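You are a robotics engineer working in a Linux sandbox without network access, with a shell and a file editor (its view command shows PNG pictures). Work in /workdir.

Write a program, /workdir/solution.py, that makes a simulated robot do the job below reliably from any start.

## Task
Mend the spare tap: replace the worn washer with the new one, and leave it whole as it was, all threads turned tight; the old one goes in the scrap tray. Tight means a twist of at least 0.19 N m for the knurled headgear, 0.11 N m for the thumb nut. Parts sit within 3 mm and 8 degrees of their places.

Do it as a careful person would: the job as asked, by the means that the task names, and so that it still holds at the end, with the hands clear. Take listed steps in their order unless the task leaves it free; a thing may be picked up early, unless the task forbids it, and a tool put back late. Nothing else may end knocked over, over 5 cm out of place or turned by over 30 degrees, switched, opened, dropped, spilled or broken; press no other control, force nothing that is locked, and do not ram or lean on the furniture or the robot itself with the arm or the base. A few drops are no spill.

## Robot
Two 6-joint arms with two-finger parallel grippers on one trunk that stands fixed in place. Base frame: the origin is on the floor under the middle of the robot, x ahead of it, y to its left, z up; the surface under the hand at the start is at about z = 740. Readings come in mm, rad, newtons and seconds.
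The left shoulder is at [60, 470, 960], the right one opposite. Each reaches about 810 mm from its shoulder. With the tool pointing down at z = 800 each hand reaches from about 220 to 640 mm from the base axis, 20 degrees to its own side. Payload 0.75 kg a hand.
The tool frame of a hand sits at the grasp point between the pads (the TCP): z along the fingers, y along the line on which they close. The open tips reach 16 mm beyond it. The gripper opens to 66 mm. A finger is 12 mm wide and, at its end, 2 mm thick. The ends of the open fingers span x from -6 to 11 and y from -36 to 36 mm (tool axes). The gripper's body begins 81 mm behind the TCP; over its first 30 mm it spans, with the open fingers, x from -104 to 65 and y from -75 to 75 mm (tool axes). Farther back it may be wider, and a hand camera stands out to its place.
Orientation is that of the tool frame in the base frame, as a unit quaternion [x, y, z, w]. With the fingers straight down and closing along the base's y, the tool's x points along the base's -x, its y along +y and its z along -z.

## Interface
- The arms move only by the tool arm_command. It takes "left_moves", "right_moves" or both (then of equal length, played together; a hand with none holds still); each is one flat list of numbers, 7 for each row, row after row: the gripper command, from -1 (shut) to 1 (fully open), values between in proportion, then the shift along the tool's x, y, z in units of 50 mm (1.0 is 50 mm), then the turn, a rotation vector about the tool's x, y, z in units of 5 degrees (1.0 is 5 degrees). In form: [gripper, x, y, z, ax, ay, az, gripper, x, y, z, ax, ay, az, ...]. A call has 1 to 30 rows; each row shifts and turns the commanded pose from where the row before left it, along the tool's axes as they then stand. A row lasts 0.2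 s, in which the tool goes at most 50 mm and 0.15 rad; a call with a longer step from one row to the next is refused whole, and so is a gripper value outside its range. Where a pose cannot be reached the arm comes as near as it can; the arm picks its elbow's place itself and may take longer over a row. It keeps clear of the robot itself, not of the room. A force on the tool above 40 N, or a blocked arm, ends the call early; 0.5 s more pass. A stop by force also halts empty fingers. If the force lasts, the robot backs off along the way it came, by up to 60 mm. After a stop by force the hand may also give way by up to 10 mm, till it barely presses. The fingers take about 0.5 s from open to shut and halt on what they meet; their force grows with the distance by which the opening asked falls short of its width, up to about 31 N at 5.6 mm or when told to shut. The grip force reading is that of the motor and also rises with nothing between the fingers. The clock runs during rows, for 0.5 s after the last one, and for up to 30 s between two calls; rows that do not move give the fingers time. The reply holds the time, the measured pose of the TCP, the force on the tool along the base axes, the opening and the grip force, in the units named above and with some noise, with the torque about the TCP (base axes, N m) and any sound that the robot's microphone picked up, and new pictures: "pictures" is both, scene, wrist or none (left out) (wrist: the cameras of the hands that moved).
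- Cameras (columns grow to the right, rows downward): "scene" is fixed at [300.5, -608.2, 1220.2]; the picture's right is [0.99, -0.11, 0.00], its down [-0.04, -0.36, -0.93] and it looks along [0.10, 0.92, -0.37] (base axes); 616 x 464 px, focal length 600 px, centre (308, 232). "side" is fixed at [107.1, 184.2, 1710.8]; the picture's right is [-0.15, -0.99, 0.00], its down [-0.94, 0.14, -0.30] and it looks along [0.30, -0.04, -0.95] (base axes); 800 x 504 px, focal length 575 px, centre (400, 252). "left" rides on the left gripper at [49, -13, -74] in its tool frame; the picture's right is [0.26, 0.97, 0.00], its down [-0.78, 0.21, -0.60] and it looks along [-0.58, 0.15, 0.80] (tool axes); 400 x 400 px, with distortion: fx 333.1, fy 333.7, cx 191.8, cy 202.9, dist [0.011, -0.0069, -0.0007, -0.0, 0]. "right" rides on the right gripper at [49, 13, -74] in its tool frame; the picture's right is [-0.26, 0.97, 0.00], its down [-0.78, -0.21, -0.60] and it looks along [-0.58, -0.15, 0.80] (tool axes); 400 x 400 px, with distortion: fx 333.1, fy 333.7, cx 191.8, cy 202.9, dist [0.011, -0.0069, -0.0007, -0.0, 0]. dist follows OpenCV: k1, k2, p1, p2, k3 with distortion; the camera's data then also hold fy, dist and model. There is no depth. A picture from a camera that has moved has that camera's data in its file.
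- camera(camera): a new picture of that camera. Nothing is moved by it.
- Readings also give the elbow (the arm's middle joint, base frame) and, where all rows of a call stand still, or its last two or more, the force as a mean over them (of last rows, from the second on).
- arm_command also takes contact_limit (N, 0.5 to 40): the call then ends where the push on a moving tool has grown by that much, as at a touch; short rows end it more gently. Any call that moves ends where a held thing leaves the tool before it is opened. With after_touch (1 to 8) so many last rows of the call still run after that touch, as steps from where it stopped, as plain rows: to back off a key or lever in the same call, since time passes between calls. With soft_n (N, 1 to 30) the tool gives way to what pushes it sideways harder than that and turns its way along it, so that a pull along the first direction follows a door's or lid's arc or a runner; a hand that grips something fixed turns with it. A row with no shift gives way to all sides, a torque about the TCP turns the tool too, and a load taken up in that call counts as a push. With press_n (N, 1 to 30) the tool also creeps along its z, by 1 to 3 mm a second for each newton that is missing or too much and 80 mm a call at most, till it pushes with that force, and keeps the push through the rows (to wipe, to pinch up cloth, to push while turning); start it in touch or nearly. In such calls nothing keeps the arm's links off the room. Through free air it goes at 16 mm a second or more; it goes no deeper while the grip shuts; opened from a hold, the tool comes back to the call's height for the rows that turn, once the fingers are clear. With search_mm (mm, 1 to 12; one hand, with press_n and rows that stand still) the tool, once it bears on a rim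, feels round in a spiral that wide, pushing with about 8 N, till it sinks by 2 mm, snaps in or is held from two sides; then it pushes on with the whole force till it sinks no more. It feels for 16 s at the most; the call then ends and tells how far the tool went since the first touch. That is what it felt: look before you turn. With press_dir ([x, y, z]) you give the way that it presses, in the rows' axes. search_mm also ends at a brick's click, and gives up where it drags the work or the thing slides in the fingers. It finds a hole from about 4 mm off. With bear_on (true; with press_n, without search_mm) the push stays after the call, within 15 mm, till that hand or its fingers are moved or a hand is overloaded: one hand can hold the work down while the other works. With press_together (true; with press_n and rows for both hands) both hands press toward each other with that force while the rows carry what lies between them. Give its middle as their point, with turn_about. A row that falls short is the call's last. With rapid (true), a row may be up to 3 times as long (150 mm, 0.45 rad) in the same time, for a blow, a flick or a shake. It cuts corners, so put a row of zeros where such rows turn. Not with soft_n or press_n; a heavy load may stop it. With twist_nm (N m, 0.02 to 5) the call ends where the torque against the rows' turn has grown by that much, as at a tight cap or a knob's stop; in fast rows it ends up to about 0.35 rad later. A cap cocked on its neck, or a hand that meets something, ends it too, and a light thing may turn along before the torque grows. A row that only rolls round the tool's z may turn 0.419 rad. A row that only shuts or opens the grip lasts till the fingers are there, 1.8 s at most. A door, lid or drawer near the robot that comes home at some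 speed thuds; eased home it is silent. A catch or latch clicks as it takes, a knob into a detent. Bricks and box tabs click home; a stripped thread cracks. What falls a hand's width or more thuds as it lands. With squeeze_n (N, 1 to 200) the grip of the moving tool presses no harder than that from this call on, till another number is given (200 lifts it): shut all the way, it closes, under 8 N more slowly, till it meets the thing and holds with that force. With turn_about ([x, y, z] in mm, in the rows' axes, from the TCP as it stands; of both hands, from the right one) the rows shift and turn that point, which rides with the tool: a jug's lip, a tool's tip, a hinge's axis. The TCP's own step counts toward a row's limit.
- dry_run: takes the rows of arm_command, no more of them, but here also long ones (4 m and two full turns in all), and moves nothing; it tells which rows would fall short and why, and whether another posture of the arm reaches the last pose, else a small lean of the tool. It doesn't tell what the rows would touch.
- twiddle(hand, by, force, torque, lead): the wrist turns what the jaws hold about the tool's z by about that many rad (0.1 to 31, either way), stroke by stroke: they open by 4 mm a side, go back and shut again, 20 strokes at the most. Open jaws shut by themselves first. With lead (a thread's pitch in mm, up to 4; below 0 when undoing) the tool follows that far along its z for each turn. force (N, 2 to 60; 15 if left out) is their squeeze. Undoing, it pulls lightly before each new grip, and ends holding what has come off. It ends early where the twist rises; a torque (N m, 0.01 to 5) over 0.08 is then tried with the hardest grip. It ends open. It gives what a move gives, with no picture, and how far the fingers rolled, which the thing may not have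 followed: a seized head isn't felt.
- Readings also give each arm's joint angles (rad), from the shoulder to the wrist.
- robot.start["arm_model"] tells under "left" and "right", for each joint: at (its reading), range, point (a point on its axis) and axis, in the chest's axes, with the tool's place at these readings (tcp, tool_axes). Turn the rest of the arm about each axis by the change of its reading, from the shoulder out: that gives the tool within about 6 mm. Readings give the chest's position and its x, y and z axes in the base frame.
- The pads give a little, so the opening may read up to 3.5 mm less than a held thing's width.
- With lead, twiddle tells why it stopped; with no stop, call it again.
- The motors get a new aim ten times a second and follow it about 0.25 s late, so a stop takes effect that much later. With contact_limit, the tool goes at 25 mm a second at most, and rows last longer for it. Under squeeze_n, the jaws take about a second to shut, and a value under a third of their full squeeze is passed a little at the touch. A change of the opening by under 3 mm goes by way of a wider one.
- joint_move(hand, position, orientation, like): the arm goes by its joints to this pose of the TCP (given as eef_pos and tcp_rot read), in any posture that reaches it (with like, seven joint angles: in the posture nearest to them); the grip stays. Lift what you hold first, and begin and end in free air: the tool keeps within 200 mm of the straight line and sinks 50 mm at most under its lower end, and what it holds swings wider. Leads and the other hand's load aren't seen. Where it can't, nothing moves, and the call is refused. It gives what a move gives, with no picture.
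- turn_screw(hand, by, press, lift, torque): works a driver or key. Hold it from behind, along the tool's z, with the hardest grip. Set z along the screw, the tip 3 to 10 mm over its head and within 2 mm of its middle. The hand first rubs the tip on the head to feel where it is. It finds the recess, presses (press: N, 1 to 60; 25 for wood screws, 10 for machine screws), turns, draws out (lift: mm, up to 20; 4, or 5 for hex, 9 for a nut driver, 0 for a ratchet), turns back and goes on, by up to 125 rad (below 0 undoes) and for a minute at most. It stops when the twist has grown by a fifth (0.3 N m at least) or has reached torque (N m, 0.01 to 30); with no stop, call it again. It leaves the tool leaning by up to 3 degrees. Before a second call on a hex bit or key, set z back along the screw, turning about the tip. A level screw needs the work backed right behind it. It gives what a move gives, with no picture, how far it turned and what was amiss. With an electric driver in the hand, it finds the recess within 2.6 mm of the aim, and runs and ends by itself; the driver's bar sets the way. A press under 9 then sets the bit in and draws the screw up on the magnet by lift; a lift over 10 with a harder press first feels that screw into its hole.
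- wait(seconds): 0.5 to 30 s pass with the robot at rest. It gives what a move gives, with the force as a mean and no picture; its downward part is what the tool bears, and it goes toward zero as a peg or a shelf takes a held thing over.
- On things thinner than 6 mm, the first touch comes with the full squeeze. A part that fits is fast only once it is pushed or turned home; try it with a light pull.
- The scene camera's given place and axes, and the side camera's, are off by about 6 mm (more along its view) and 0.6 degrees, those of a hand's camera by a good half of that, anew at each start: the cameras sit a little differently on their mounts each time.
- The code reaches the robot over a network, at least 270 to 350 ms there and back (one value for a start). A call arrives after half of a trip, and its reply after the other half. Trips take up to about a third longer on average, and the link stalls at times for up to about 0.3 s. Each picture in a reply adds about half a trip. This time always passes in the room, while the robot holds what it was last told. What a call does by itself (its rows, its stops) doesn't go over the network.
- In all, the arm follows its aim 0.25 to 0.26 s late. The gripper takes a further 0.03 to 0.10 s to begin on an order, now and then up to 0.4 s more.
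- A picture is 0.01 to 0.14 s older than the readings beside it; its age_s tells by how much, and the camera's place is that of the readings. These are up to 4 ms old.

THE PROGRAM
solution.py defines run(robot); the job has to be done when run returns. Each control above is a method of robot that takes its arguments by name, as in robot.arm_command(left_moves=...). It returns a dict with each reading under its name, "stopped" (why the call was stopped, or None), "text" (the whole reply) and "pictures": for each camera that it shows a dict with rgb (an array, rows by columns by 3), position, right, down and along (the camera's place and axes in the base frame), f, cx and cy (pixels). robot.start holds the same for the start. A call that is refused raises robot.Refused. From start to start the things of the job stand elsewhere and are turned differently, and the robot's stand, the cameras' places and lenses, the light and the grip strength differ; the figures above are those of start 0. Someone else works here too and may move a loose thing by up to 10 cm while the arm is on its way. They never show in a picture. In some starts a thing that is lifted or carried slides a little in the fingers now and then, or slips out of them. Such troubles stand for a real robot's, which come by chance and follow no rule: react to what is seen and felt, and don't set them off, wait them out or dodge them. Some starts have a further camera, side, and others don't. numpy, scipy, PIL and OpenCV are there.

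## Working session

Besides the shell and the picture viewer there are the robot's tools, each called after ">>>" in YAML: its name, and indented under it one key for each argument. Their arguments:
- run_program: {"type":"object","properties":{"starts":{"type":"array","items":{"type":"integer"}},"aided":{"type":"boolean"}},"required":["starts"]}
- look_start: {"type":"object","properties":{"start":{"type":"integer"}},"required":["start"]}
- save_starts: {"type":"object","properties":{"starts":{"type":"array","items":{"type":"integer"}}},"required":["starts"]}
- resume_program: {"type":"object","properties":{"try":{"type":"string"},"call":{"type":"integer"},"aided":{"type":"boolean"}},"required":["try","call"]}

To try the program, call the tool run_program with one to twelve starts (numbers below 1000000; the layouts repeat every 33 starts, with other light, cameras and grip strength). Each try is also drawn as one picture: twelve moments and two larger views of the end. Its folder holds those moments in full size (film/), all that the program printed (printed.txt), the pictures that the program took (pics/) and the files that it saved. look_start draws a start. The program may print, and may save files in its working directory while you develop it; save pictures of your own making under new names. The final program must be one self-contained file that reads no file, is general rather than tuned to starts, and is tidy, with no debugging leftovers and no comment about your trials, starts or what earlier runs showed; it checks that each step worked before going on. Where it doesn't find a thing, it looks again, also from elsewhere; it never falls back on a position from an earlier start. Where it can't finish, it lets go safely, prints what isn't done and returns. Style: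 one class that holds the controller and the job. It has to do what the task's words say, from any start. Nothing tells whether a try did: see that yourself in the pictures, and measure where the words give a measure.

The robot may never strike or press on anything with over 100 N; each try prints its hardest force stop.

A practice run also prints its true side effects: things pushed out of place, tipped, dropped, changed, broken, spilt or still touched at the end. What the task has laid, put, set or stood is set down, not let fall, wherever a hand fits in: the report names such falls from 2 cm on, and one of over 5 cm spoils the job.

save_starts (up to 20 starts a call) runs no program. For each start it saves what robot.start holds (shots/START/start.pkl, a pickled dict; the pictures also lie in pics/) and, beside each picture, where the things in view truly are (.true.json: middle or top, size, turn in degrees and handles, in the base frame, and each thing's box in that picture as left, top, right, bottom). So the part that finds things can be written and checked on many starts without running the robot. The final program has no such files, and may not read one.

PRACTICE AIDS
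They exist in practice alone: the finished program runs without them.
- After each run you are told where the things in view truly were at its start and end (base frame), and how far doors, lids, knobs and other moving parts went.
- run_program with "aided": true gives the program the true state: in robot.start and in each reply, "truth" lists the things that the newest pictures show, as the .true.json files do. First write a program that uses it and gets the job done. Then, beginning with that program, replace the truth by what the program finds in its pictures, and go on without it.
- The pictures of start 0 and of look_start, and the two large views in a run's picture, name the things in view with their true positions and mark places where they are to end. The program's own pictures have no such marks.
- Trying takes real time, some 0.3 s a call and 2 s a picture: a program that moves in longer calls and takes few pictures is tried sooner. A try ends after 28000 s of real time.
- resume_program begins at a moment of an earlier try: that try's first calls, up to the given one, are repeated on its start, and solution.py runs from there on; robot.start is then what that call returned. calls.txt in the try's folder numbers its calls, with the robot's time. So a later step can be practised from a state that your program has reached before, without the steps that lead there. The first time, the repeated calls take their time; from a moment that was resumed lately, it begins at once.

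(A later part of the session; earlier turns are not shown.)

View /workdir/tmp/a.png

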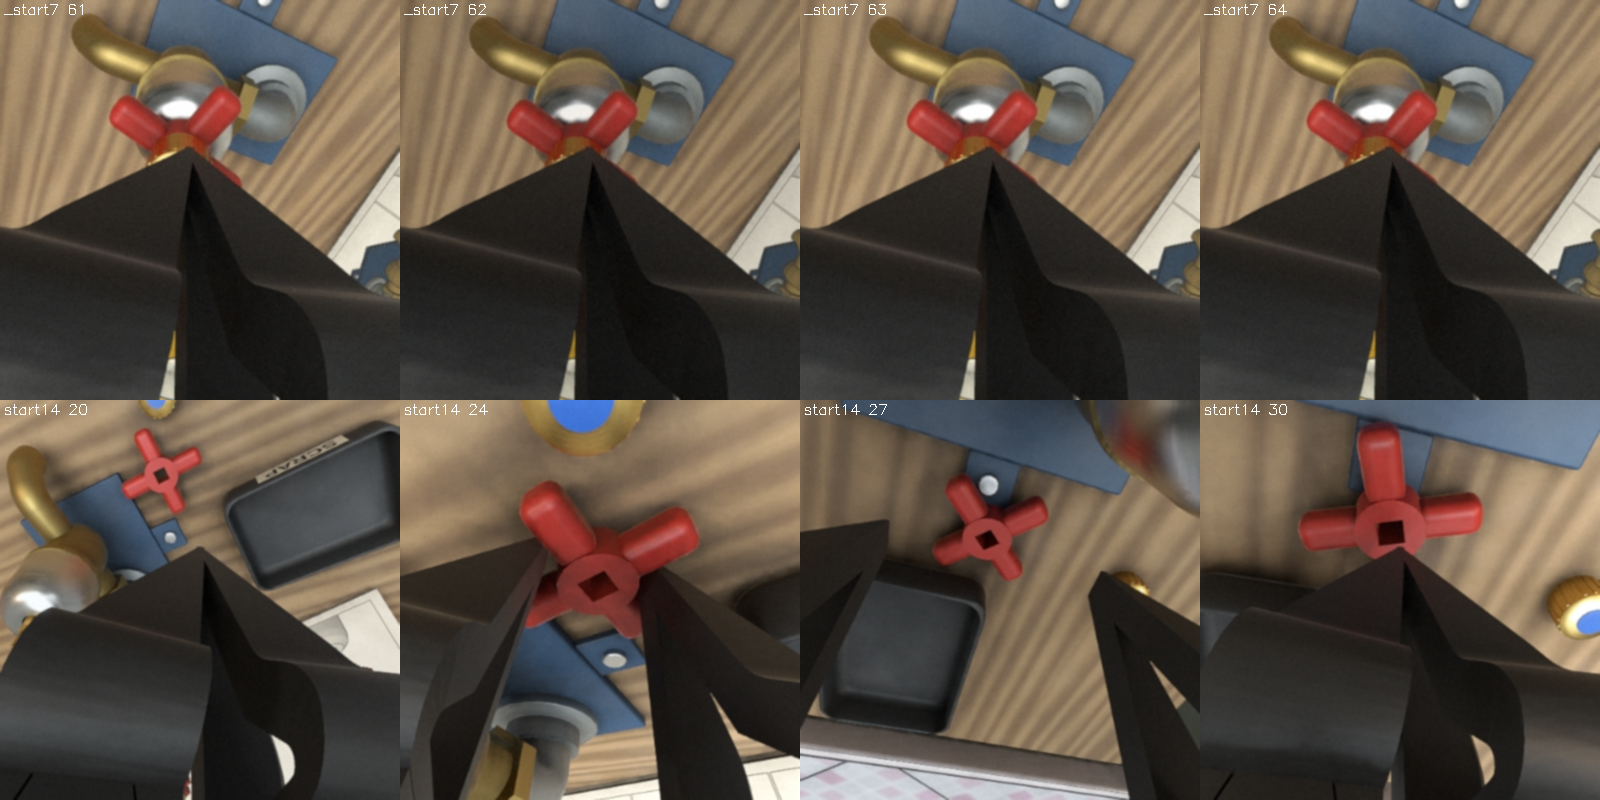

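```bash
cd /workdir; wc -l dev/*.py; cat dev/job.py
```

```text
    78 dev/ba.py
    49 dev/base.py
   410 dev/core.py
   410 dev/core_old.py
    72 dev/dbg.py
   101 dev/dbg2.py
   106 dev/geo.py
   773 dev/job.py
    22 dev/kin.py
   374 dev/see.py
    37 dev/vis.py
  2432 total
from see import *


def hand_points(opening):
    """Points on the underside of the open fingers, the gripper's body and its camera, in the tool's frame."""
    fingers = [block((-2 - 0.34 * back, 9 + 0.24 * back), np.outer((-1, 1), (opening / 2, opening / 2 + 3 + 0.42 * back)).ravel(),
                     (FINGERTIP - back,)) for back in range(0, 91, 10)]
    body = block(np.linspace(-104, 65, 12), np.linspace(-75, 75, 11), (-81,))
    return np.vstack(fingers + [body, block((40, 60, 80), (-35, -13, 10), (-68,))])


class TapMender:
    def __init__(self, robot):
        self.robot = robot
        self.arms = {side: self.read_arm(side, model) for side, model in robot.start["arm_model"].items()}
        self.arm = self.arms["left"]
        self.take_in(robot.start)
        for arm in self.arms.values():
            arm.aim = arm.joints.copy()
        self.tap_guess = np.eye(4)
        self.tap_sights, self.finger_sights, self.survey = [], [], []
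        self.mounted = ["worn washer", "headgear", "bell", "handle", "nut"]
        self.places, self.cluttered = {}, []
        self.held, self.in_hand = None, None
        self.handle_yaw = 0.0
        self.cells = block(np.arange(100, 800, 5.0), np.arange(-400, 550, 5.0), (BENCH,)).reshape(190, 140, 3)

    # ---- kinematics

    def read_arm(self, side, model):
        chest = frame(self.robot.start["chest position"], square(self.robot.start["chest axes"]))
        axes = np.array(model["axis"])[MOVING] @ chest[:3, :3].T
        return SimpleNamespace(
            side=side, at=np.array(model["at"])[MOVING], limits=np.array(model["range"])[MOVING],
            points=carry(chest, np.array(model["point"])[MOVING]), axes=axes / np.linalg.norm(axes, axis=1, keepdims=True),
            tool=chest @ frame(model["tcp"], square(model["tool_axes"])), grip=1.0, stick=STICK.copy(), errors=np.zeros(15))

    def forward(self, joints, arm=None):
        """The tool's pose and Jacobian at these joint angles."""
        arm = arm or self.arm
        pose, axes, points = np.eye(4), [], []
        for axis, point, angle in zip(arm.axes, arm.points, joints - arm.at):
            axes.append(pose[:3, :3] @ axis)
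            points.append(carry(pose, point))
            spin = turn(axis * angle)
            pose = pose @ frame(point - spin @ point, spin)
        pose = pose @ arm.tool
        return pose, np.vstack([np.cross(axes, pose[:3, 3] - points).T, np.transpose(axes)])

    def inverse(self, pose, seed, arm=None):
        joints = np.array(seed, float)
        for _ in range(50):
            reached, jacobian = self.forward(joints, arm)
            step = np.linalg.lstsq(jacobian, gap(pose, reached), rcond=None)[0]
            joints += step * min(1, 0.3 / (abs(step).max() + 1e-12))
            if abs(step).max() < 1e-6:
                joints[5] = wrap(joints[5])
                return joints
        return None

    def true_tool(self, joints, errors):
        """errors: five joint offsets, the bench's height, the camera's mount (six), the tap's x, y and yaw."""
        return raised(self.forward(joints + np.r_[0, errors[:5]])[0], errors[5])

    def tool(self):
        return self.true_tool(self.arm.joints, self.arm.errors)

    def tap(self, errors=None):
        errors = self.arm.errors if errors is None else errors
        return nudged(self.tap_guess, np.r_[errors[12:14], 0, 0, 0, errors[14]])

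    def on_axis(self, height):
        return self.tap()[:3, 3] + UP * height

    def bearing(self, point):
        return np.arctan2(*(point - self.arm.points[1])[1::-1])

    def joints_for(self, pose):
        """The joint readings that put the tool at a pose, or None if it is out of reach."""
        arm = self.arm
        offsets, bearing = np.r_[0, arm.errors[:5]], self.bearing(pose[:3, 3])
        seed = np.r_[-bearing, 0.5, 1.3, 0, 1.3, wrap(yaw_of(pose) - bearing)]
        joints = self.inverse(raised(pose, -arm.errors[5]), seed)
        if joints is None or (joints - offsets < arm.limits[:, 0] + 0.03).any() or (joints - offsets > arm.limits[:, 1] - 0.03).any():
            return None
        return joints - offsets

    # ---- motion

    def call(self, name, **arguments):
        try:
            reply = getattr(self.robot, name)(**arguments)
        except self.robot.Refused as refusal:
            self.arm.aim = self.arm.joints + SAG
            raise Setback(f"the robot refused an order ({refusal})") from None
        if "left_eef_pos" in reply:
            self.take_in(reply)
        return reply

    def take_in(self, reply):
        self.now = reply
        for side, arm in self.arms.items():
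            pose = frame(reply[side + "_eef_pos"], Rotation.from_quat(reply[side + "_tcp_rot"]).as_matrix())
            read = np.array(reply[side + "_joint angles"])[MOVING]
            solved = self.inverse(pose, read, arm)
            arm.joints = read if solved is None or abs(solved - read).max() > 0.02 else solved
            arm.width, arm.torque = reply[side + "_width"], reply[side + "_torque"][2]

    def rows_to(self, aim, speed=240):
        """Rows that lead the commanded pose along a straight line to that of these joint angles."""
        start = self.arm.aim
        first, last = self.forward(start)[0], self.forward(aim)[0]
        way = last[:3, 3] - first[:3, 3]
        count = int(np.ceil(max(np.linalg.norm(way) / (speed * 0.2), abs(aim - start).sum() / 0.14, 1e-6)))
        rows, here = [], first
        for share in np.arange(1, count + 1) / count:
            there = frame(first[:3, 3] + way * share, self.forward(start + (aim - start) * share)[0][:3, :3])
            step = np.linalg.inv(here) @ there
            rows.append(np.r_[self.arm.grip, step[:3, 3] / 50, np.degrees(turn_of(step[:3, :3])) / 5])
            here = there
        self.arm.aim = aim
        return rows

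    def still(self, count):
        return [np.r_[self.arm.grip, np.zeros(6)]] * count

    def play(self, rows, **options):
        """Runs rows; False if they were cut short."""
        arm = self.arm
        for first in range(0, len(rows), 30):
            reply = self.call("arm_command", **{arm.side + "_moves": np.ravel(rows[first:first + 30]).tolist()}, **options)
            cut = bool(reply["stopped"]) or any("out of reach" in key for key in reply)
            if cut:
                arm.aim = arm.joints + SAG
            if self.held and arm.width < 0.5 * PARTS[self.held].width:
                name, self.held = self.held, None
                raise Setback(f"the {name} slipped from the fingers")
            if cut:
                return False
        return True

    def drive(self, joints, speed=240, free=True):
        """Pushes each joint through its friction to its goal and then takes the push off, so that it stays there.
        In free air, what is left of the way tells where the motors really aim, and how much friction they have."""
        arm = self.arm
        change = joints - arm.joints
        way = np.clip(change / 0.001, -1, 1)
        push = way * arm.stick * np.where(abs(change) > 0.02, SLIDE / STICK, 1)
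        rows = self.rows_to(arm.joints + SAG + push) + self.rows_to(joints + SAG + push, speed)
        if not self.play(rows + self.still(2) + self.rows_to(joints + SAG)):
            raise Setback("the arm was stopped on its way")
        if free:
            left, band = joints - arm.joints, STICK + 0.01
            arm.aim = arm.aim - 0.3 * left.clip(-0.01, 0.01) - 0.8 * (left - left.clip(-band, band))
            arm.stick = np.clip(arm.stick + 0.1 * left.clip(-0.01, 0.01) * way, 0.6 * STICK, 1.5 * STICK)

    def move(self, pose, speed=240, free=True):
        joints = self.joints_for(pose)
        if joints is None:
            raise Setback("a place is out of reach")
        self.drive(joints, speed, free)

    def miss(self, pose):
        """How far the foot of what is held (or else the fingertips) is from where a tool pose wants it."""
        point = frame(self.in_hand[:3, 3] if self.held else UP * 10)
        return gap(pose @ point, self.tool() @ point)

    def trim(self, pose, free=True):
        """Makes a small move with the shoulder and the wrist alone, at the price of a slight lean."""
        miss, tool = self.miss(pose), self.tool()
        lever = tool[:3, :3] @ (self.in_hand[:3, 3] if self.held else UP * 10)
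        jacobian = self.forward(self.arm.joints + np.r_[0, self.arm.errors[:5]])[1]
        jacobian[:3] += np.cross(jacobian[3:].T, lever).T
        change = np.zeros(6)
        change[FINE] = np.linalg.solve(jacobian[[0, 1, 2, 5]][:, FINE], miss[[0, 1, 2, 5]] * [1, 1, abs(miss[2]) > 0.8, 1])
        self.drive(self.arm.joints + change, 30, free)

    def settle(self, pose, across=0.6, along=1.5, tries=5):
        for _ in range(tries):
            miss = self.miss(pose)
            if np.linalg.norm(miss[:3]) > 8.5 or np.hypot(*miss[3:5]) > 0.022:
                self.move(pose, 100)
            elif np.hypot(*miss[:2]) > across or abs(miss[2]) > along or abs(miss[5]) > 0.025:
                self.trim(pose)
            else:
                return

    def sink(self, pose):
        """Goes down towards a pose in short steps, until something holds the hand up; returns the height that is left."""
        for height in np.arange(0, -self.miss(pose)[2], 3.5)[::-1]:
            step = raised(pose, height)
            for lag in (1.5, 2.5, 2.5, 2.5):
                if self.miss(step)[2] < -lag:
                    self.trim(step, free=False)
            if self.miss(step)[2] < -2.5:
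                break
        return -self.miss(pose)[2]

    def clear_height(self):
        """The height of the TCP at which the fingers and their load pass over the tap and the loose parts."""
        top = max([85] + [PARTS[name].seat + height_of(name) for name in self.mounted])
        return top + 12 + max(FINGERTIP, self.in_hand[2, 3] if self.held else 0)

    def travel(self, pose):
        """Goes up, across and down to a pose."""
        here, height = self.tool(), max(self.clear_height(), pose[2, 3] - BENCH)
        if apart(here[:3, 3], pose[:3, 3]) > 12 or abs(gap(pose, here)[3:]).max() > 0.2:
            if here[2, 3] < BENCH + self.clear_height() - 4:
                self.move(at_height(here, self.clear_height()))
            if pose[2, 3] < BENCH + height - 1:
                self.move(at_height(pose, height))
        self.move(pose)

        self.arm.grip = float(np.clip(2 * opening / OPEN - 1, -1, 1))
        if opening:
            self.held = None
        self.play(self.still(2))

    def roll(self, angle, **options):
        """Rolls the tool about its own axis, anticlockwise from above; False if it was stopped."""
        count = int(abs(angle) / 0.41) + 1
        self.arm.aim = self.arm.aim + np.r_[np.zeros(5), angle]
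        return self.play([np.r_[self.arm.grip, np.zeros(5), -np.degrees(angle / count) / 5]] * count + self.still(1), **options)

    # ---- looking

    def look(self):
        arm = self.arm
        view = make_view(self.call("camera", camera=arm.side)["pictures"][arm.side])
        view.joints, view.width = arm.joints.copy(), arm.width
        view.mount = np.linalg.inv(self.forward(view.joints)[0]) @ view.given
        return self.placed(view)

    def placed(self, view):
        """Sets a view's camera pose by the newest calibration."""
        view.camera = nudged(view.mount, self.arm.errors[6:12])
        view.pose = self.true_tool(view.joints, self.arm.errors) @ view.camera
        view.blocked = finger_depths(view, view.camera, view.width)
        return view

    def look_down(self, reach, bearing, height):
        """A picture of the bench from a place given by its distance and bearing from the shoulder."""
        out, slope = np.array([np.cos(bearing), np.sin(bearing), 0]), 0.21
        along, right = out * np.sin(slope) - UP * np.cos(slope), np.cross(UP, out)
        camera = frame(self.arm.points[1] + reach * out, np.c_[right, np.cross(along, right), along])
        self.travel(at_height(camera, height) @ np.linalg.inv(self.camera_mount))
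        self.survey.append(self.look())
        return self.survey[-1]

    def spot(self, view, name):
        """The best sighting of a loose thing on the bench in one picture."""
        screen(view, self.tap_shape(), self.tap())
        for other, pose in self.places.items():
            if other not in (name, "tray") and likeness(view, np.linalg.inv(pose) @ view.pose, SHAPES[other]) > 0.7:
                screen(view, SHAPES[other], pose)
        sightings = locate(view, SHAPES[name], rests(name))
        return sightings[0] if sightings else SimpleNamespace(pose=None, score=0.0)

    def search(self, name):
        """Looks over the whole bench for a loose thing."""
        best = SimpleNamespace(pose=None, score=0.0)
        for reach, height in ((390, 400), (300, 330), (470, 300)):
            for bearing in self.bearing(self.tap()[:3, 3]) + np.array([0, -0.28, 0.28, 0.56, -0.56]):
                best = max(best, self.spot(self.look_down(reach, bearing, height), name), key=lambda sighting: sighting.score)
                if best.score > 0.8:
                    break
            if best.score > 0.6:
                self.places[name] = best.pose
                return
        raise Setback(f"the {name} is nowhere to be seen")

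    def tap_shape(self):
        stack = [(None, points + UP * PARTS[name].seat) for name in self.mounted for _, points in SHAPES[name]]
        return SHAPES["body"] + stack

    def recentre(self, view):
        """Shifts the tap to where a picture from close by shows it."""
        if self.held:
            screen(view, SHAPES[self.held], self.tool() @ self.in_hand)
        camera, fingertips = np.linalg.inv(self.tap()) @ view.pose, np.linalg.inv(view.camera) @ frame(UP * 25)
        fit = fit_pose(view, camera, np.r_[3, 3, 3, 0.004, 0.004, 0.004], plate_edges, (8, 5, 3, 2))
        if fit and fit.count > 30 and fit.share > 0.9:
            error = gap(self.tap() @ fit.pose @ fingertips, view.pose @ fingertips)[:2]
            self.arm.errors[12:14] -= 0.5 * error.clip(-2, 2)

    # ---- getting one's bearings

    def calibrate(self):
        """Finds the errors of the joint readings and the camera's mount, and the tap's pose, from all sights so far."""
        doubt = np.r_[np.radians([1, 1, 3.5, 3.5, 3.5]), 8, 4, 4, 4, np.radians([0.3] * 3), 60, 60, 0.3]

        def residuals(x):
            errors = x * doubt
            to_tap = np.linalg.inv(self.tap(errors))
            return np.concatenate(
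                [x] + [weight @ gap(to_tap @ self.true_tool(view.joints, errors) @ nudged(view.mount, errors[6:12]), pose)
                       for view, pose, weight in self.tap_sights]
< truncated lines 312-466 >
...       for lean in leans]
        return self.roomiest(choices, self.heights(name), PARTS[name].opening)[1]

    def fetch(self, name):
        """Picks a part up from the bench, looking for it anew on the way down."""
        self.set_grip(OPEN)
        for _ in range(5):
            if name not in self.places:
                self.search(name)
            expected, grasp = self.places[name], self.best_grasp(name)
            self.travel(raised(grasp, 65) @ frame([15, 0, 0]))
            seen = self.spot(self.look(), name)
            if seen.score < 0.6:
                del self.places[name]
                continue
            self.places[name] = seen.pose
            if abs(gap(seen.pose, expected)[:2]).max() < 10 and (name != "handle" or abs(wrap(gap(seen.pose, expected)[5], np.pi / 2)) < 0.3):
                break
        else:
            raise Setback(f"the {name} is not where it was seen")
        if name != "handle":
            seen.pose = upright(seen.pose[:3, 3], yaw_of(expected))
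        relative = np.linalg.inv(upright(expected[:3, 3], yaw_of(seen.pose) - wrap(yaw_of(seen.pose) - yaw_of(expected), np.pi / 2))) @ grasp
        self.set_grip(PARTS[name].opening)
        self.settle(raised(seen.pose @ relative, height_of(name) + FINGERTIP + 6 - PARTS[name].hold), 1.5, 3, 3)
        self.move(seen.pose @ relative, 80)
        view = self.look()
        doubt = np.r_[3, 3, 1e-3, 1e-5, 1e-5, 0.1 if name == "handle" else 1e-5]
        seen = fit_shape(view, SHAPES[name], seen.pose, doubt, view.pose, (12, 6, 3, 2))
        if seen.score < 0.5:
            raise Setback(f"the {name} is not between the fingers")
        self.settle(seen.pose @ relative, 0.8, 1.5, 4)
        self.close_on(name, seen.pose)
        closed = self.look()
        pose = fit_shape(closed, SHAPES[name], seen.pose, doubt / 2, closed.pose, (5, 3, 2)).pose
        if name == "headgear":
            scores = square_scores(view, seen.pose[:3, 3]) + square_scores(closed, pose[:3, 3])
            pose = upright(pose[:3, 3], SQUARE_TURNS[scores.argmax()])
        self.in_hand = np.linalg.inv(self.tool()) @ pose
        del self.places[name]
        self.move(raised(self.tool(), 25), 80)

    def stand(self, pose):
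        """Lowers the held part to a tool pose at which it stands, and lets go of it."""
        name, level = self.held, (pose @ self.in_hand)[2, 3]
        self.travel(raised(pose, 35))
        self.move(raised(pose, 8), 60, free=False)
        if self.sink(raised(pose, -2)) > 14:
            raise Setback(f"something is in the way of the {name}")
        standing = self.tool() @ self.in_hand
        self.places[name] = upright(np.r_[standing[:2, 3], level], yaw_of(standing))
        self.set_grip(PARTS[name].opening)
        self.move(raised(self.tool(), 20), 80)

    def set_aside(self):
        """Stands the held part on the bench, after a look at whether the place is still bare."""
        name = self.held
        for _ in range(5):
            pose = self.free_place(name)
            place = (pose @ self.in_hand)[:3, 3]
            asides = [at_height(pose, max(self.clear_height(), 150)) @ frame([20, side, 0]) for side in (-60, 60)]
            self.travel(min(asides, key=lambda aside: apart(aside[:3, 3], self.arm.points[1])))
            view = self.look()
            screen(view, SHAPES[name], self.tool() @ self.in_hand)
            screen(view, self.tap_shape(), self.tap())
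            pixels = project(view, self.cells[apart(self.cells, place) < radius_of(name) + 10])
            pixels = pixels[inside(view, pixels) & np.isinf(sample(view.blocked, pixels, 0))]
            self.note = len(pixels), (sample(view.maps["wood"], pixels) < 0.3).sum()
            if (sample(view.maps["wood"], pixels) < 0.3).sum() < 8:
                return self.stand(pose)
            self.cluttered.append(place)
        raise Setback("there is no room on the bench")

    def look_at_tray(self, pose):
        """Finds the tray anew from above a tool pose; returns the picture, or None if the tray is gone."""
        self.travel(at_height(pose, 175) @ frame([45, 0, 0]))
        view = self.look()
        if self.held:
            screen(view, SHAPES[self.held], self.tool() @ self.in_hand)
        seen = self.spot(view, "tray")
        if seen.score < 0.6:
            return self.search("tray")
        self.places["tray"] = seen.pose
        return view

    def scrap(self):
        """Stands the worn washer in the scrap tray and sees that it is there."""
        for _ in range(4):
            expected = self.places["tray"][:3, 3]
            choices = [(cost, self.carrying(expected + UP * 4, yaw)) for cost, yaw in self.rolls(expected)]
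            pose = self.roomiest(choices, self.heights("tray"), PARTS["worn washer"].opening)[1]
            if self.look_at_tray(pose) and apart(self.places["tray"][:3, 3], expected) < 12:
                break
        else:
            raise Setback("the tray is not where it was seen")
        self.stand(pose)
        self.travel(at_height(pose, 175) @ frame([25, 0, 0]))
        view = self.look()
        tray = draw(view, np.linalg.inv(self.places["tray"]) @ view.pose, SHAPES["tray"])[0] >= 0
        self.note = view.maps["green"][tray].sum()
        if view.maps["green"][tray].sum() < 100:
            del self.places["worn washer"]
            raise Setback("the worn washer is not in the tray")

    # ---- work on the tap

    def facing(self, roll=0.0):
        return self.bearing(self.tap()[:3, 3]) + roll

    def inspect(self, name):
        """Looks at a part on the tap from above; returns its sighting."""
        size, shape = PARTS[name], SHAPES["spindle" if name == "headgear" else name]
        self.travel(downward(self.on_axis(self.clear_height()), self.facing(-0.5)) @ frame([12, 0, 0]))
        view = self.look()
        self.recentre(view)
        doubt = np.r_[0.4, 0.4, 4, 1e-5, 1e-5, 0.15 if name == "handle" else 1e-5]
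        starts = [upright(self.on_axis(size.seat + rise), yaw_of(rest)) for rise in (0, 6, 12) for rest in rests(name)]
        start = max(starts, key=lambda pose: likeness(view, np.linalg.inv(pose) @ view.pose, shape))
        seen = fit_shape(view, shape, start, doubt, view.pose, (8, 4, 2))
        seen.rise = seen.pose[2, 3] - BENCH - size.seat
        return seen

    def square_yaw(self):
        """The turn of the spindle's square on the tap, from three sides."""
        scores = 0
        for roll in (-1.1, -0.5, 0.1):
            self.travel(downward(self.on_axis(168), self.facing(roll)))
            scores += square_scores(self.look(), self.on_axis(PARTS["headgear"].seat))
        return SQUARE_TURNS[scores.argmax()]

    def reach_for(self, name, foot, yaw):
        """Comes down on a part of the tap with open fingers."""
        grasp = self.gripping(name, self.on_axis(foot), yaw)
        self.set_grip(PARTS[name].opening)
        self.travel(at_height(grasp, self.clear_height()))
        self.settle(raised(grasp, 20), 1.2, 3, 3)
        self.move(grasp, 80)
        self.settle(grasp, 0.8, 1.5, 4)

    def regrip(self, name, foot, roll):
        """Lets go of a threaded part, rolls the wrist back and takes hold again."""
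        self.set_grip(PARTS[name].opening)
        self.roll(roll - self.arm.joints[5])
        grasp = self.gripping(name, self.on_axis(foot), self.facing(roll))
        self.settle(downward(grasp[:3, 3], yaw_of(self.tool())), 1.0, 1.8, 3)
        self.close_on(name, upright(self.on_axis(foot), yaw_of(self.tool())))

    def comes_up(self):
        """Pulls lightly; True if the held part follows."""
        before = self.tool()
        for height in (7.5, 9.5, 11.5):
            self.trim(raised(before, height), free=False)
            if self.tool()[2, 3] > before[2, 3] + 3.5:
                return True
        self.drive(self.arm.joints.copy(), free=False)
        return False

    def unscrew(self, name, rise):
        size, thread = PARTS[name], PARTS[name].thread
        self.reach_for(name, size.seat + rise, self.facing(-STROKE / 2))
        for _ in range(2 * int(thread.length / thread.pitch * 2 * np.pi / STROKE) + 4):
            self.regrip(name, size.seat + min(rise, thread.length), -STROKE / 2)
            if rise >= thread.length and self.comes_up():
                return
            self.roll(STROKE)
            rise += thread.pitch * STROKE / (2 * np.pi)
        raise Setback(f"the {name} does not come undone")

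    def take_from_tap(self, name):
        size, seen = PARTS[name], self.inspect(name)
        if seen.score < 0.3 and name != "new washer":
            raise Setback(f"the {name} is not seen on the tap")
        if size.thread:
            self.unscrew(name, seen.rise if seen.rise > 1.5 else 0)
        else:
            yaw = self.facing()
            if name == "handle":
                self.handle_yaw = yaw_of(seen.pose)
                yaw += wrap(self.handle_yaw + np.pi / 4 - yaw, np.pi / 2)
            self.reach_for(name, size.seat, yaw)
            self.close_on(name, upright(self.on_axis(size.seat), yaw_of(seen.pose)))
        self.draw_out()
        self.mounted.remove(name)

    def draw_out(self):
        """Lifts the held part straight up until it is free of the tap."""
        yaw, foot = yaw_of(self.tool()), (self.tool() @ self.in_hand)[2, 3] - BENCH
        top = PARTS[self.held].entry + 10
        for height in np.linspace(foot, top, int(max(top - foot, 0) / 14) + 2)[1:]:
            pose = self.carrying(self.on_axis(height), yaw)
            self.move(pose, 50)
            if np.hypot(*self.miss(pose)[:2]) > 2:
                self.trim(pose)
            if self.miss(pose)[2] > 8:
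                raise Setback(f"the {self.held} sticks")

    def goes_on(self, yaw, offset):
        """Lowers the held part on to the tap; True if it gets down to its seat, or catches on its thread."""
        size = PARTS[self.held]
        end = size.seat + (size.thread.length if size.thread else 0)
        self.settle(self.carrying(self.on_axis(size.entry + 7) + offset, yaw), across=1)
        if self.sink(self.carrying(self.on_axis(end - 5) + offset, yaw)) > 12:
            return False
        if size.thread:
            self.roll(-STROKE / 2 - self.arm.joints[5], twist_nm=0.15)
        return not (size.thread and self.comes_up())

    def offer(self, name):
        """Brings the held part on to the tap, trying places around the middle if it does not go on at once."""
        yaw = self.facing({"nut": STROKE / 2, "headgear": STROKE / 2 - 0.8}.get(name, 0))
        if name in ("handle", "headgear"):
            yaw += wrap(self.handle_yaw - yaw_of(self.carrying(np.zeros(3), yaw) @ self.in_hand), np.pi / 2)
        self.travel(self.carrying(self.on_axis(PARTS[name].entry + 16), yaw))
        self.recentre(self.look())
        for offset in ((0, 0), (1.2, 0), (-1.2, 0), (0, 1), (0, -1), (2.4, 0), (-2.4, 0)):
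            if self.goes_on(yaw, turn(UP * yaw) @ np.r_[offset, 0]):
                return
            self.draw_out()
            self.roll(wrap(yaw - self.facing()) - self.arm.joints[5])
        raise Setback(f"the {name} does not go on")

    def tighten(self, name):
        """Turns on in small steps until the twist, less the wrist's own friction, is well above what is asked."""
        size = PARTS[name]
        self.set_grip(size.opening)
        self.roll(1.5 - self.arm.joints[5])
        idle = []
        for _ in range(4):
            self.roll(-0.05)
            idle.append(self.arm.torque)
        self.regrip(name, size.seat, self.arm.joints[5] - 0.05)
        start, twists = self.tool()[:3, 3], [0]
        for _ in range(14):
            self.roll(-0.06)
            twists.append(self.arm.torque - np.mean(idle[1:]))
            if min(twists[-2:]) > 1.6 * size.thread.tight or apart(self.tool()[:3, 3], start) > 2:
                break
        return np.convolve(twists, [0.5, 0.5]).max() > 1.2 * size.thread.tight

    def screw_home(self, name, rise):
        size, thread = PARTS[name], PARTS[name].thread
        for _ in range(int(thread.length / thread.pitch * 2 * np.pi / STROKE) + 6):
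            self.regrip(name, size.seat + max(rise, 0), STROKE / 2)
            free = self.roll(-STROKE, twist_nm=0.15)
            rise -= thread.pitch * (STROKE / 2 - self.arm.joints[5]) / (2 * np.pi)
            if (not free or rise < -thread.pitch) and self.tighten(name):
                return
        raise Setback(f"the {name} does not come tight")

    def put_on(self, name):
        size = PARTS[name]
        if self.held:
            self.set_aside()
        if name in self.mounted:
            self.take_off(name)
        if name == "handle":
            self.handle_yaw = self.square_yaw()
        self.fetch(name)
        self.offer(name)
        self.mounted.append(name)
        if size.thread:
            self.screw_home(name, size.thread.length - 0.8 * size.thread.pitch)
        self.set_grip(size.opening)
        self.move(raised(self.tool(), 20), 60)
        seen = self.inspect(name)
        if name != "new washer" and (seen.score < 0.3 or abs(seen.rise) > 4):
            raise Setback(f"the {name} is not seated")

    def take_off(self, name):
        if name in self.mounted:
            self.take_from_tap(name)
        elif not self.held:
            self.fetch(name)
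        if name == "worn washer":
            self.scrap()
        else:
            self.set_aside()

    # ---- the job

    def back_off(self):
        """Lets go of what is part of the tap, and lifts the hand clear."""
        if self.held in self.mounted:
            self.set_grip(PARTS[self.held].opening)
        self.move(at_height(self.tool(), max(self.clear_height(), self.tool()[2, 3] - BENCH)), 80)

    def persist(self, step):
        for _ in range(4):
            try:
                return step()
            except Setback as trouble:
                print(f"Trying again, because {trouble}.")
                self.back_off()
        step()

    def withdraw(self):
        with suppress(Setback):
            self.back_off()
        with suppress(Setback):
            if self.held:
                self.persist(self.set_aside)
        with suppress(Setback):
            self.set_grip(OPEN)
            self.travel(downward(self.arm.points[1] + [290, -150, 100], 0))

    def mend(self):
        steps = [("finding the tap", self.get_bearings)]
        steps += [(f"taking off the {name}", partial(self.take_off, name)) for name in reversed(self.mounted)]
        steps += [(f"fitting the {name}", partial(self.put_on, name)) for name in ["new washer"] + self.mounted[1:]]
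        try:
            while steps:
                self.persist(steps[0][1])
                steps.pop(0)
            print("The tap is mended.")
        except Setback as trouble:
            print(f"Stopped because {trouble}. Not done: {', '.join(title for title, _ in steps)}.")
        self.withdraw()


def run(robot):
    TapMender(robot).mend()
```

```bash
cd /workdir; cat dev/geo.py; cat dev/dbg2.py
```

```text
"""Mends the spare tap: strips it, swaps the washer and builds it up again, with the left hand and its camera.

Lengths are in mm and angles in rad. Poses are 4 x 4 matrices, in the base frame unless said otherwise.
"""
from contextlib import suppress
from functools import partial
from types import SimpleNamespace

import cv2
import numpy as np
from scipy import ndimage
from scipy.optimize import least_squares
from scipy.spatial.transform import Rotation

BENCH = 740.0
UP = np.array([0.0, 0.0, 1.0])
OPEN = 66.0
FINGERTIP = 16.0
STROKE = np.radians(300)

MOVING = [0, 1, 3, 4, 5, 6]  # the readings of the six joints that move
FINE = [1, 3, 4, 5]  # shoulder and wrist: enough for small corrections, and free of the elbow's stick-slip
SAG = np.array([0, -7, 2.5, 8, -4, -3]) / 1000  # the middle of the band within which a joint trails its aim
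STICK = np.array([4, 13, 8.5, 1, 1, 4]) / 1000  # half that band for a joint at rest
SLIDE = np.array([3.5, 10, 6, 1, 1, 4]) / 1000  # and for one that moves


def part(seat, hold, ahead, width, opening, entry, thread=None):
    """seat, entry: the height of its foot on the tap, and where it first meets the tap on its way down;
    hold, ahead: where the TCP stands above and behind its foot; width, opening: of the fingers on it and around it."""
    return SimpleNamespace(seat=seat, hold=hold, ahead=ahead, width=width, opening=opening, entry=entry, thread=thread)


PARTS = {
    "nut": part(136.5, 20, 0.5, 21.8, 36, 146, SimpleNamespace(pitch=1, length=6.5, tight=0.11)),
    "handle": part(124, 18, 3, 30, 50, 146),
    "bell": part(78, 29, 2, 47.3, 66, 106),
    "headgear": part(70, 28, 0.5, 37.2, 52, 97, SimpleNamespace(pitch=2, length=6, tight=0.19)),
    "worn washer": part(58, 41, 2.5, 10.5, 30, 78),
    "new washer": part(58, 41, 2.5, 10.5, 30, 78),
}


class Setback(Exception):
    """A step did not work."""


# ---- geometry

def turn(vector):
    return cv2.Rodrigues(np.asarray(vector, float))[0]


def turn_of(matrix):
    return Rotation.from_matrix(matrix).as_rotvec()


def frame(position=(0, 0, 0), axes=np.eye(3)):
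    pose = np.eye(4)
    pose[:3, :3], pose[:3, 3] = axes, position
    return pose


def carry(pose, points):
    return np.asarray(points, float) @ pose[:3, :3].T + pose[:3, 3]


def nudged(pose, step):
    return frame(pose[:3, 3] + step[:3], turn(step[3:]) @ pose[:3, :3])


def gap(pose, other):
    return np.r_[pose[:3, 3] - other[:3, 3], turn_of(pose[:3, :3] @ other[:3, :3].T)]


def square(axes):
    u, _, vt = np.linalg.svd(np.array(axes, float).T)
    return u @ vt


def upright(position, yaw=0.0):
    return frame(position, turn(UP * yaw))


def downward(position, yaw):
    return upright(position, yaw) @ np.diag([-1.0, 1.0, -1.0, 1.0])


def yaw_of(pose):
    return np.arctan2(-pose[0, 1], pose[1, 1])


def raised(pose, height):
    return frame(UP * height) @ pose


def at_height(pose, height):
    return raised(pose, BENCH + height - pose[2, 3])


def apart(point, other):
    return np.linalg.norm((point - other)[..., :2], axis=-1)


def wrap(angle, period=2 * np.pi):
    return (angle + period / 2) % period - period / 2
import sys, pickle, os, time, traceback, importlib
from job import *
import job, see
np.set_printoptions(precision=2, suppress=True, linewidth=220)
TN={'nut':'thumb nut','handle':'cross handle','bell':'bell cover','headgear':'knurled headgear','worn washer':'worn washer','new washer':'new washer','tray':'scrap tray'}
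QUIET={'read_arm','forward','inverse','true_tool','tool','tap','on_axis','bearing','joints_for','call','take_in','rows_to','still','play','drive','miss','clear_height','placed','tap_shape','sight_tap','sight_fingers','look_down','calibrate','heights','roomiest','rolls','gripping','carrying','facing','persist','look','move','trim','travel'}
def short(a,s=None):
    if isinstance(a,np.ndarray) and a.shape==(4,4):
        o=s.tap()[:3,3] if s is not None and hasattr(s,'tap_guess') else 0
        return f"<{a[:3,3]-o} y{np.degrees(yaw_of(a)):.0f} l{np.degrees(a[:2,2])}>"
    if isinstance(a,SimpleNamespace):
        if hasattr(a,'smooth'): return f'view{getattr(a,"k","")}'
        return '{'+' '.join(f'{k}={short(v,s)}' for k,v in vars(a).items() if k not in('fit','edges','errors'))+'}'
    if isinstance(a,(float,np.floating)): return f'{a:.2f}'
    if isinstance(a,np.ndarray) and a.size>12: return f'arr{a.shape}'
    return str(a)[:90]
class Dev(TapMender):
    def __init__(s,robot,state=None):
        s.f=open('log.txt','w'); s.n=0; s.k=0; s.depth=0; s.t0=robot.start.get('truth'); s.tr=s.t0; s.true_tap=None
        for t in s.t0 or []:
            if t['name']=='bell cover': s.true_tap=np.r_[t['centre'][:2],740]
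        if state:
            d=pickle.load(open(state,'rb')); s.__dict__.update(d); s.robot=robot; s.depth=0
            for v in s.survey: s.fill(v)
        else: super().__init__(robot)
        for fn in ('fit_shape',):
            def w(*a,_f=getattr(see,fn),**k):
                r=_f(*a,**k); s.last_fit=(a[1],r,a[4]); 
                if hasattr(a[0],'k'): s.overlay(a[0],a[1],r,a[4])
                return r
            setattr(job,fn,w)
    def fill(s,v):
        v.smooth=v.smooth.astype(np.float32); v.maps=colour_maps(v.smooth); s.placed(v)
    def overlay(s,v,shape,r,camera):
        k=2; im=cv2.resize(v.smooth,None,fx=k,fy=k,interpolation=cv2.INTER_CUBIC).clip(0,255).astype(np.uint8); cam=np.linalg.inv(r.pose)@camera
        for h in draw(v,cam,shape)[1].values(): cv2.polylines(im,[np.rint(((project(v,h,cam)+.5)*k-.5)*16).astype(np.int32)],True,(0,255,255),1,cv2.LINE_AA,4)
        if r.fit:
            for p in r.fit.edges[:,3:5]: cv2.circle(im,tuple(np.rint((p+.5)*k-.5).astype(int)),1,(255,0,255),-1)
        cv2.putText(im,f'{v.k} {r.score:.2f}',(5,25),0,0.9,(255,255,255),2); cv2.imwrite(f'o{v.k:03d}.jpg',im[...,::-1])
    def say(s,*a): print(f'[{s.n} {s.now["clock"]:.0f}s]' if hasattr(s,'now') else '','  '*s.depth,*a,file=s.f,flush=True)
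    def st(s):
        r=s.now; a=s.arm; sd=a.side
        return f"{short(s.tool(),s)} j5 {a.joints[5]:.2f} F{np.array(r.get(sd+'_mean force',r[sd+'_wrist_force']))} Mz {a.torque} w {a.width}"
    def call(s,name,**k):
        r=super().call(name,**k); s.n+=1
        if r.get('truth'): s.tr=r['truth']
        ex={a:b for a,b in r.items() if a not in ('text','pictures','truth','clock','taken','chest position','chest axes') and not a.startswith(('left_','right_')) and 'allow a turn' not in a and 'stops so' not in a and b is not None}
        if ex: s.say('!!',name,ex)
        return r
    def drive(s,joints,*a,**k):
        A=s.arm; rec=dict(n=s.n,q0=A.joints.copy(),aim0=A.aim.copy(),goal=joints.copy(),held=s.held,args=(a,k),side=A.side)
        r=super().drive(joints,*a,**k); rec.update(q1=A.joints.copy(),aim1=A.aim.copy(),ok=r)
        with open('drives.pkl','ab') as f: pickle.dump(rec,f)
        return r
    def move(s,pose,*a,**k):
        super().move(pose,*a,**k); m=s.miss(pose); s.say('· move',m[:3],np.degrees(m[3:]),s.st())
    def trim(s,pose,*a,**k):
        r=super().trim(pose,*a,**k); m=s.miss(pose); s.say('· trim',m[:3],np.degrees(m[3:]),s.st()); return r
    def true_parts(s):
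        if s.true_tap is None: return ''
        R=turn(UP*(s.bearing(s.tap()[:3,3])-s.bearing(s.true_tap)))[:2,:2]
        return ' | '.join(f"{n} {(R@(np.array(t['centre'][:2])-s.true_tap[:2])).round(1)} z{t['foot_top_z'][0]-740:.1f} y{t['yaw']} t{t['tilt']}" for n in TN for t in s.tr if t['name']==TN[n] and (n==s.held or n==getattr(s,'topic',None)))
    def look(s):
        v=super().look(); s.k+=1; v.k=s.k
        d={k:x for k,x in vars(v).items() if k not in('smooth','maps','blocked')}
        d.update(smooth=v.smooth.astype(np.float16),tool=s.tool(),tap=s.tap(),tr=s.tr,true_tap=s.true_tap,held=s.held,in_hand=s.in_hand,places=dict(s.places),mounted=list(s.mounted))
        pickle.dump(d,open(f'v{s.k:03d}.pkl','wb')); s.say('· look',s.k,s.true_parts()); return v
    def mark(s,name):
        d={k:v for k,v in s.__dict__.items() if k not in('robot','f','last_fit','tap_sights','finger_sights')}
        d['now']={k:v for k,v in s.now.items() if k!='pictures'}
        d['survey']=[SimpleNamespace(**{k:(x.astype(np.float16) if k=='smooth' else x) for k,x in vars(v).items() if k not in('maps','blocked')}) for v in s.survey]
        pickle.dump(d,open(f'state_{s.n}.pkl','wb')); s.say('MARK',name,s.n)
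def wrapped(name,f):
    def g(s,*a,**k):
        if name in('take_off','put_on','withdraw'): s.mark(f'{name} {a}')
        if a and isinstance(a[0],str) and a[0] in TN: s.topic=a[0]
        t=time.process_time(); s.say('>',name,*[short(x,s) for x in a],*[f'{q}={short(x,s)}' for q,x in k.items()]); s.depth+=1
        try:
            r=f(s,*a,**k)
        except Setback as e:
            s.depth-=1; s.say('X',name,e)
            if name in('take_off','put_on') and s.true_tap is not None: s.topic=a[0]; s.look()
            raise
        s.depth-=1
        ex=''
        if name=='close_on':
            ih=s.in_hand; ex=f"in_hand {ih[:3,3]} tilt {np.degrees(ih[:2,2])} part {short(s.tool()@ih,s)} w {s.arm.width} "
        if name in('set_aside','scrap'): ex=f'note {s.note}'
        if name=='recentre': ex=f'tap {s.tap()[:2,3]}'
        if name in('study_tap','find_tap','get_bearings'): E=s.arm.errors; ex=f"rms {s.calibrate():.2f} {len(s.tap_sights)} {len(s.finger_sights)} {np.degrees(E[:5])} {E[5:9]} {np.degrees(E[9:12])} tap {s.tap()[:2,3]} {np.degrees(yaw_of(s.tap())):.1f}"
        if name in('roll','set_grip'): ex=s.st()
        if r is not None or ex: s.say('<',name,'' if r is None else short(r,s),ex)
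        return r
    return g
for name,f in list(vars(TapMender).items()):
    if callable(f) and not isinstance(f,staticmethod) and not name.startswith('_') and name not in QUIET: setattr(Dev,name,wrapped(name,f))
def run(robot,state=None):
    e=Dev(robot,state)
    try: e.mend()
    except Exception: e.say(traceback.format_exc()); print(traceback.format_exc()[-600:])
    print('calls',e.n,'looks',e.k,'clock',e.now['clock'])
```

```bash
cd /workdir; sed -n 305,470p dev/job.py
```

```text
    def sight_tap(self, view, tap, doubt, reaches):
        """Fits the camera's pose to the base plate of a tap at about this pose."""
        fit = fit_pose(view, np.linalg.inv(tap) @ view.pose, doubt * np.r_[1, 1, 1, 0.004, 0.004, 0.004], plate_edges, reaches)
        if fit and fit.count > 40 and fit.share > 0.75:
            return (view, *weighed(view, fit, np.r_[0.3, 0.3, 0.3, np.radians([0.06] * 3)]))

    def sight_fingers(self, view):
        reaches = (8, 3, 2) if self.finger_sights else (35, 20, 8, 3, 2)
        fit = fit_pose(view, view.camera, np.r_[4, 4, 4, np.radians([0.3] * 3)], finger_edges, reaches)
        if fit and fit.count > 30 and fit.share > 0.7:
            return (view, *weighed(view, fit, np.r_[0.3, 0.3, 0.3, np.radians([0.5] * 3)]))

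    def find_tap(self):
        """Looks over the bench until the tap shows, and calibrates roughly on it."""
        for reach, height in ((390, 400), (460, 380), (320, 440)):
            for bearing in np.radians([-20, -34, -48, -62, -76]):
                view = self.look_down(reach, bearing, height)
                for seen in locate(view, SHAPES["tap"], rests("tap"))[:2]:
                    sight = self.sight_tap(view, seen.pose, 30, (8, 5, 3, 2))
                    if sight and likeness(view, sight[1], SHAPES["tap"]) > 0.55:
                        self.tap_guess = upright(seen.pose[:3, 3], yaw_of(seen.pose))
                        self.tap_sights.append(sight)
            if self.tap_sights:
                return self.calibrate()
        raise Setback("the tap is nowhere to be seen")

    def study_tap(self, yaw, back, height):
        """Takes one calibration picture of the tap's base plate and of the fingers."""
        self.travel(self.tap() @ downward(UP * height, np.radians(yaw)) @ frame([back, 0, 0]))
        view = self.look()
        reaches = (20, 10, 5, 3, 2) if len(self.tap_sights) < 5 else (10, 5, 3, 2)
        self.tap_sights += filter(None, [self.sight_tap(view, self.tap(), reaches[0] / 2, reaches)])
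        self.finger_sights += filter(None, [self.sight_fingers(view)])
        self.calibrate()
        return view

    def get_bearings(self):
        self.arm = self.arms["right"]
        self.move(downward(self.arm.points[1] + [190, 70, 140], 0.3))
        self.arm = self.arms["left"]
        self.camera_mount = self.look().mount
        self.tap_sights, self.finger_sights, self.survey, self.arm.errors = [], [], [], np.zeros(15)
        self.find_tap()
        views = self.survey + [self.study_tap(*pose) for pose in (
            (-20, 40, 250), (0, 30, 215), (0, 90, 185), (0, 70, 260), (60, 20, 220), (-60, 70, 200), (-120, 20, 220),
            (-90, 110, 185), (-170, 10, 200), (-45, 0, 195))]
        self.tap_sights = list(filter(None, [self.sight_tap(self.placed(view), self.tap(), 3, (5, 3, 2)) for view in views]))
        if len(self.tap_sights) < 8 or not self.finger_sights or self.calibrate() > 2:
            raise Setback("the pictures of the tap do not agree")
        for name in ("tray", "new washer"):
            best = max((self.spot(self.placed(view), name) for view in self.survey), key=lambda sighting: sighting.score)
            if best.score > 0.7:
                self.places[name] = best.pose
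            else:
                self.search(name)

    # ---- room on the bench

    def heights(self, without):
        """A map of how high things may stand on the bench: 0 where bare wood was seen."""
        wood, paper = np.zeros((2,) + self.cells.shape[:2], bool)
        for view in self.survey:
            pixels = project(view, self.cells)
            seen = inside(view, pixels)
            wood |= seen & (sample(view.maps["wood"], pixels) > 0.5) & np.isinf(sample(view.blocked, pixels, 0))
            paper |= seen & (sample(view.maps["pale"] * (1 - view.maps["dark"]), pixels) > 0.5)
        sheet = ndimage.binary_opening(ndimage.binary_closing(paper & ~wood, iterations=2), iterations=5)
        heights = np.where(wood, 0, 50) + sheet * np.minimum(14 * ndimage.distance_transform_edt(sheet), 250)
        heights[self.cells[..., 0] < 210] = 100
        for place in self.cluttered:
            heights = np.maximum(heights, 50 * (apart(self.cells, place) < 35))
        things = [(self.tap_shape(), self.tap())] + [(SHAPES[name], pose) for name, pose in self.places.items() if name != without]
        if without in self.places:
            heights[apart(self.cells, self.places[without][:3, 3]) < radius_of(without) + 12] = 0
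        for shape, pose in things:
            for _, points in shape:
                points = carry(pose, points)
                hull = cv2.convexHull(np.rint((points[:, :2] - self.cells[0, 0, :2]) / 5).astype(np.int32))
                heights = np.maximum(heights, cv2.fillConvexPoly(np.zeros(wood.shape), hull, points[:, 2].max() - BENCH))
        return heights

    def roomiest(self, choices, heights, opening):
        """Of some (cost, tool pose) choices, the cheapest that is well within reach and touches nothing."""
        points, heights = hand_points(opening), ndimage.maximum_filter(heights, 3)
        ranked = []
        for cost, pose in choices:
            hand = carry(pose, points)
            below = sample(heights, (hand[:, :2] - self.cells[0, 0, :2]) / 5, 0)
            depth = np.where(below > 0, below + 8 + BENCH - hand[:, 2], 0).clip(0)
            ranked.append((cost + 2 * depth.max() + 0.1 * depth.sum(), pose))
        for cost, pose in sorted(ranked, key=lambda choice: choice[0]):
            bearing = self.bearing(pose[:3, 3])
            farther = frame([30 * np.cos(bearing), 30 * np.sin(bearing), 0]) @ at_height(pose, self.clear_height())
            if self.joints_for(farther) is not None and self.joints_for(pose) is not None:
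                return cost, pose
        raise Setback("a place is out of reach")

    def rolls(self, point):
        """The yaws that the tool can take at a point, each with its cost."""
        return [(3 * abs(roll), self.bearing(point) + roll) for roll in np.radians(np.arange(-150, 151, 15))]

    def free_place(self, name):
        """The tool pose that stands the held part on a bare piece of bench near the tap."""
        heights = self.heights(name)
        room = 5 * ndimage.distance_transform_edt(heights == 0) - radius_of(name)
        reach = apart(self.cells, self.arm.points[1])
        costs = 0.2 * apart(self.cells, self.tap()[:3, 3]) + (45 - room).clip(0) + (reach - 520).clip(0) + (300 - reach).clip(0)
        costs[room < 15] = np.inf
        options = []
        for _ in range(8):
            cell = np.unravel_index(costs.argmin(), costs.shape)
            if np.isfinite(costs[cell]):
                choices = [(costs[cell] + cost, self.carrying(self.cells[cell], yaw)) for cost, yaw in self.rolls(self.cells[cell])]
                with suppress(Setback):
                    options.append(self.roomiest(choices, heights, PARTS[name].opening))
            costs[apart(self.cells, self.cells[cell]) < 30] = np.inf
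        if not options:
            raise Setback("there is no room on the bench")
        return min(options, key=lambda option: option[0])[1]

    # ---- handling

    @staticmethod
    def gripping(name, place, yaw, lean=0.0):
        """The tool pose that grips a part whose foot is at a place."""
        size = PARTS[name]
        return downward(place + UP * (size.hold - 10), yaw) @ frame(axes=turn([0, -lean, 0])) @ frame([-size.ahead, 0, -10])

    def carrying(self, place, yaw):
        """The tool pose that stands the held part at a place."""
        tool = np.linalg.inv(self.in_hand)
        return upright(place, yaw - yaw_of(tool)) @ tool

    def close_on(self, name, pose):
        self.set_grip(0)
        if abs(self.arm.width - PARTS[name].width) > 4:
            self.set_grip(PARTS[name].opening)
            raise Setback(f"the fingers missed the {name}")
        self.held, self.in_hand = name, np.linalg.inv(self.tool()) @ pose

    def best_grasp(self, name):
        pose = self.places[name]
        place, choices = pose[:3, 3], []
        for cost, yaw in self.rolls(place):
            if name == "handle":
                yaw += wrap(yaw_of(pose) + np.pi / 4 - yaw, np.pi / 2)
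            leans = (0, 10, 20, 30, -10, -20) if "washer" in name else (0, 10)
            choices += [(cost + abs(lean) * (0.5 if "washer" in name else 4), self.gripping(name, place, yaw, np.radians(lean)))
                        for lean in leans]
        return self.roomiest(choices, self.heights(name), PARTS[name].opening)[1]

    def fetch(self, name):
        """Picks a part up from the bench, looking for it anew on the way down."""
        self.set_grip(OPEN)
        for _ in range(5):
            if name not in self.places:
                self.search(name)
            expected, grasp = self.places[name], self.best_grasp(name)
            self.travel(raised(grasp, 65) @ frame([15, 0, 0]))
            seen = self.spot(self.look(), name)
            if seen.score < 0.6:
                del self.places[name]
                continue
            self.places[name] = seen.pose
            if abs(gap(seen.pose, expected)[:2]).max() < 10 and (name != "handle" or abs(wrap(gap(seen.pose, expected)[5], np.pi / 2)) < 0.3):
                break
```

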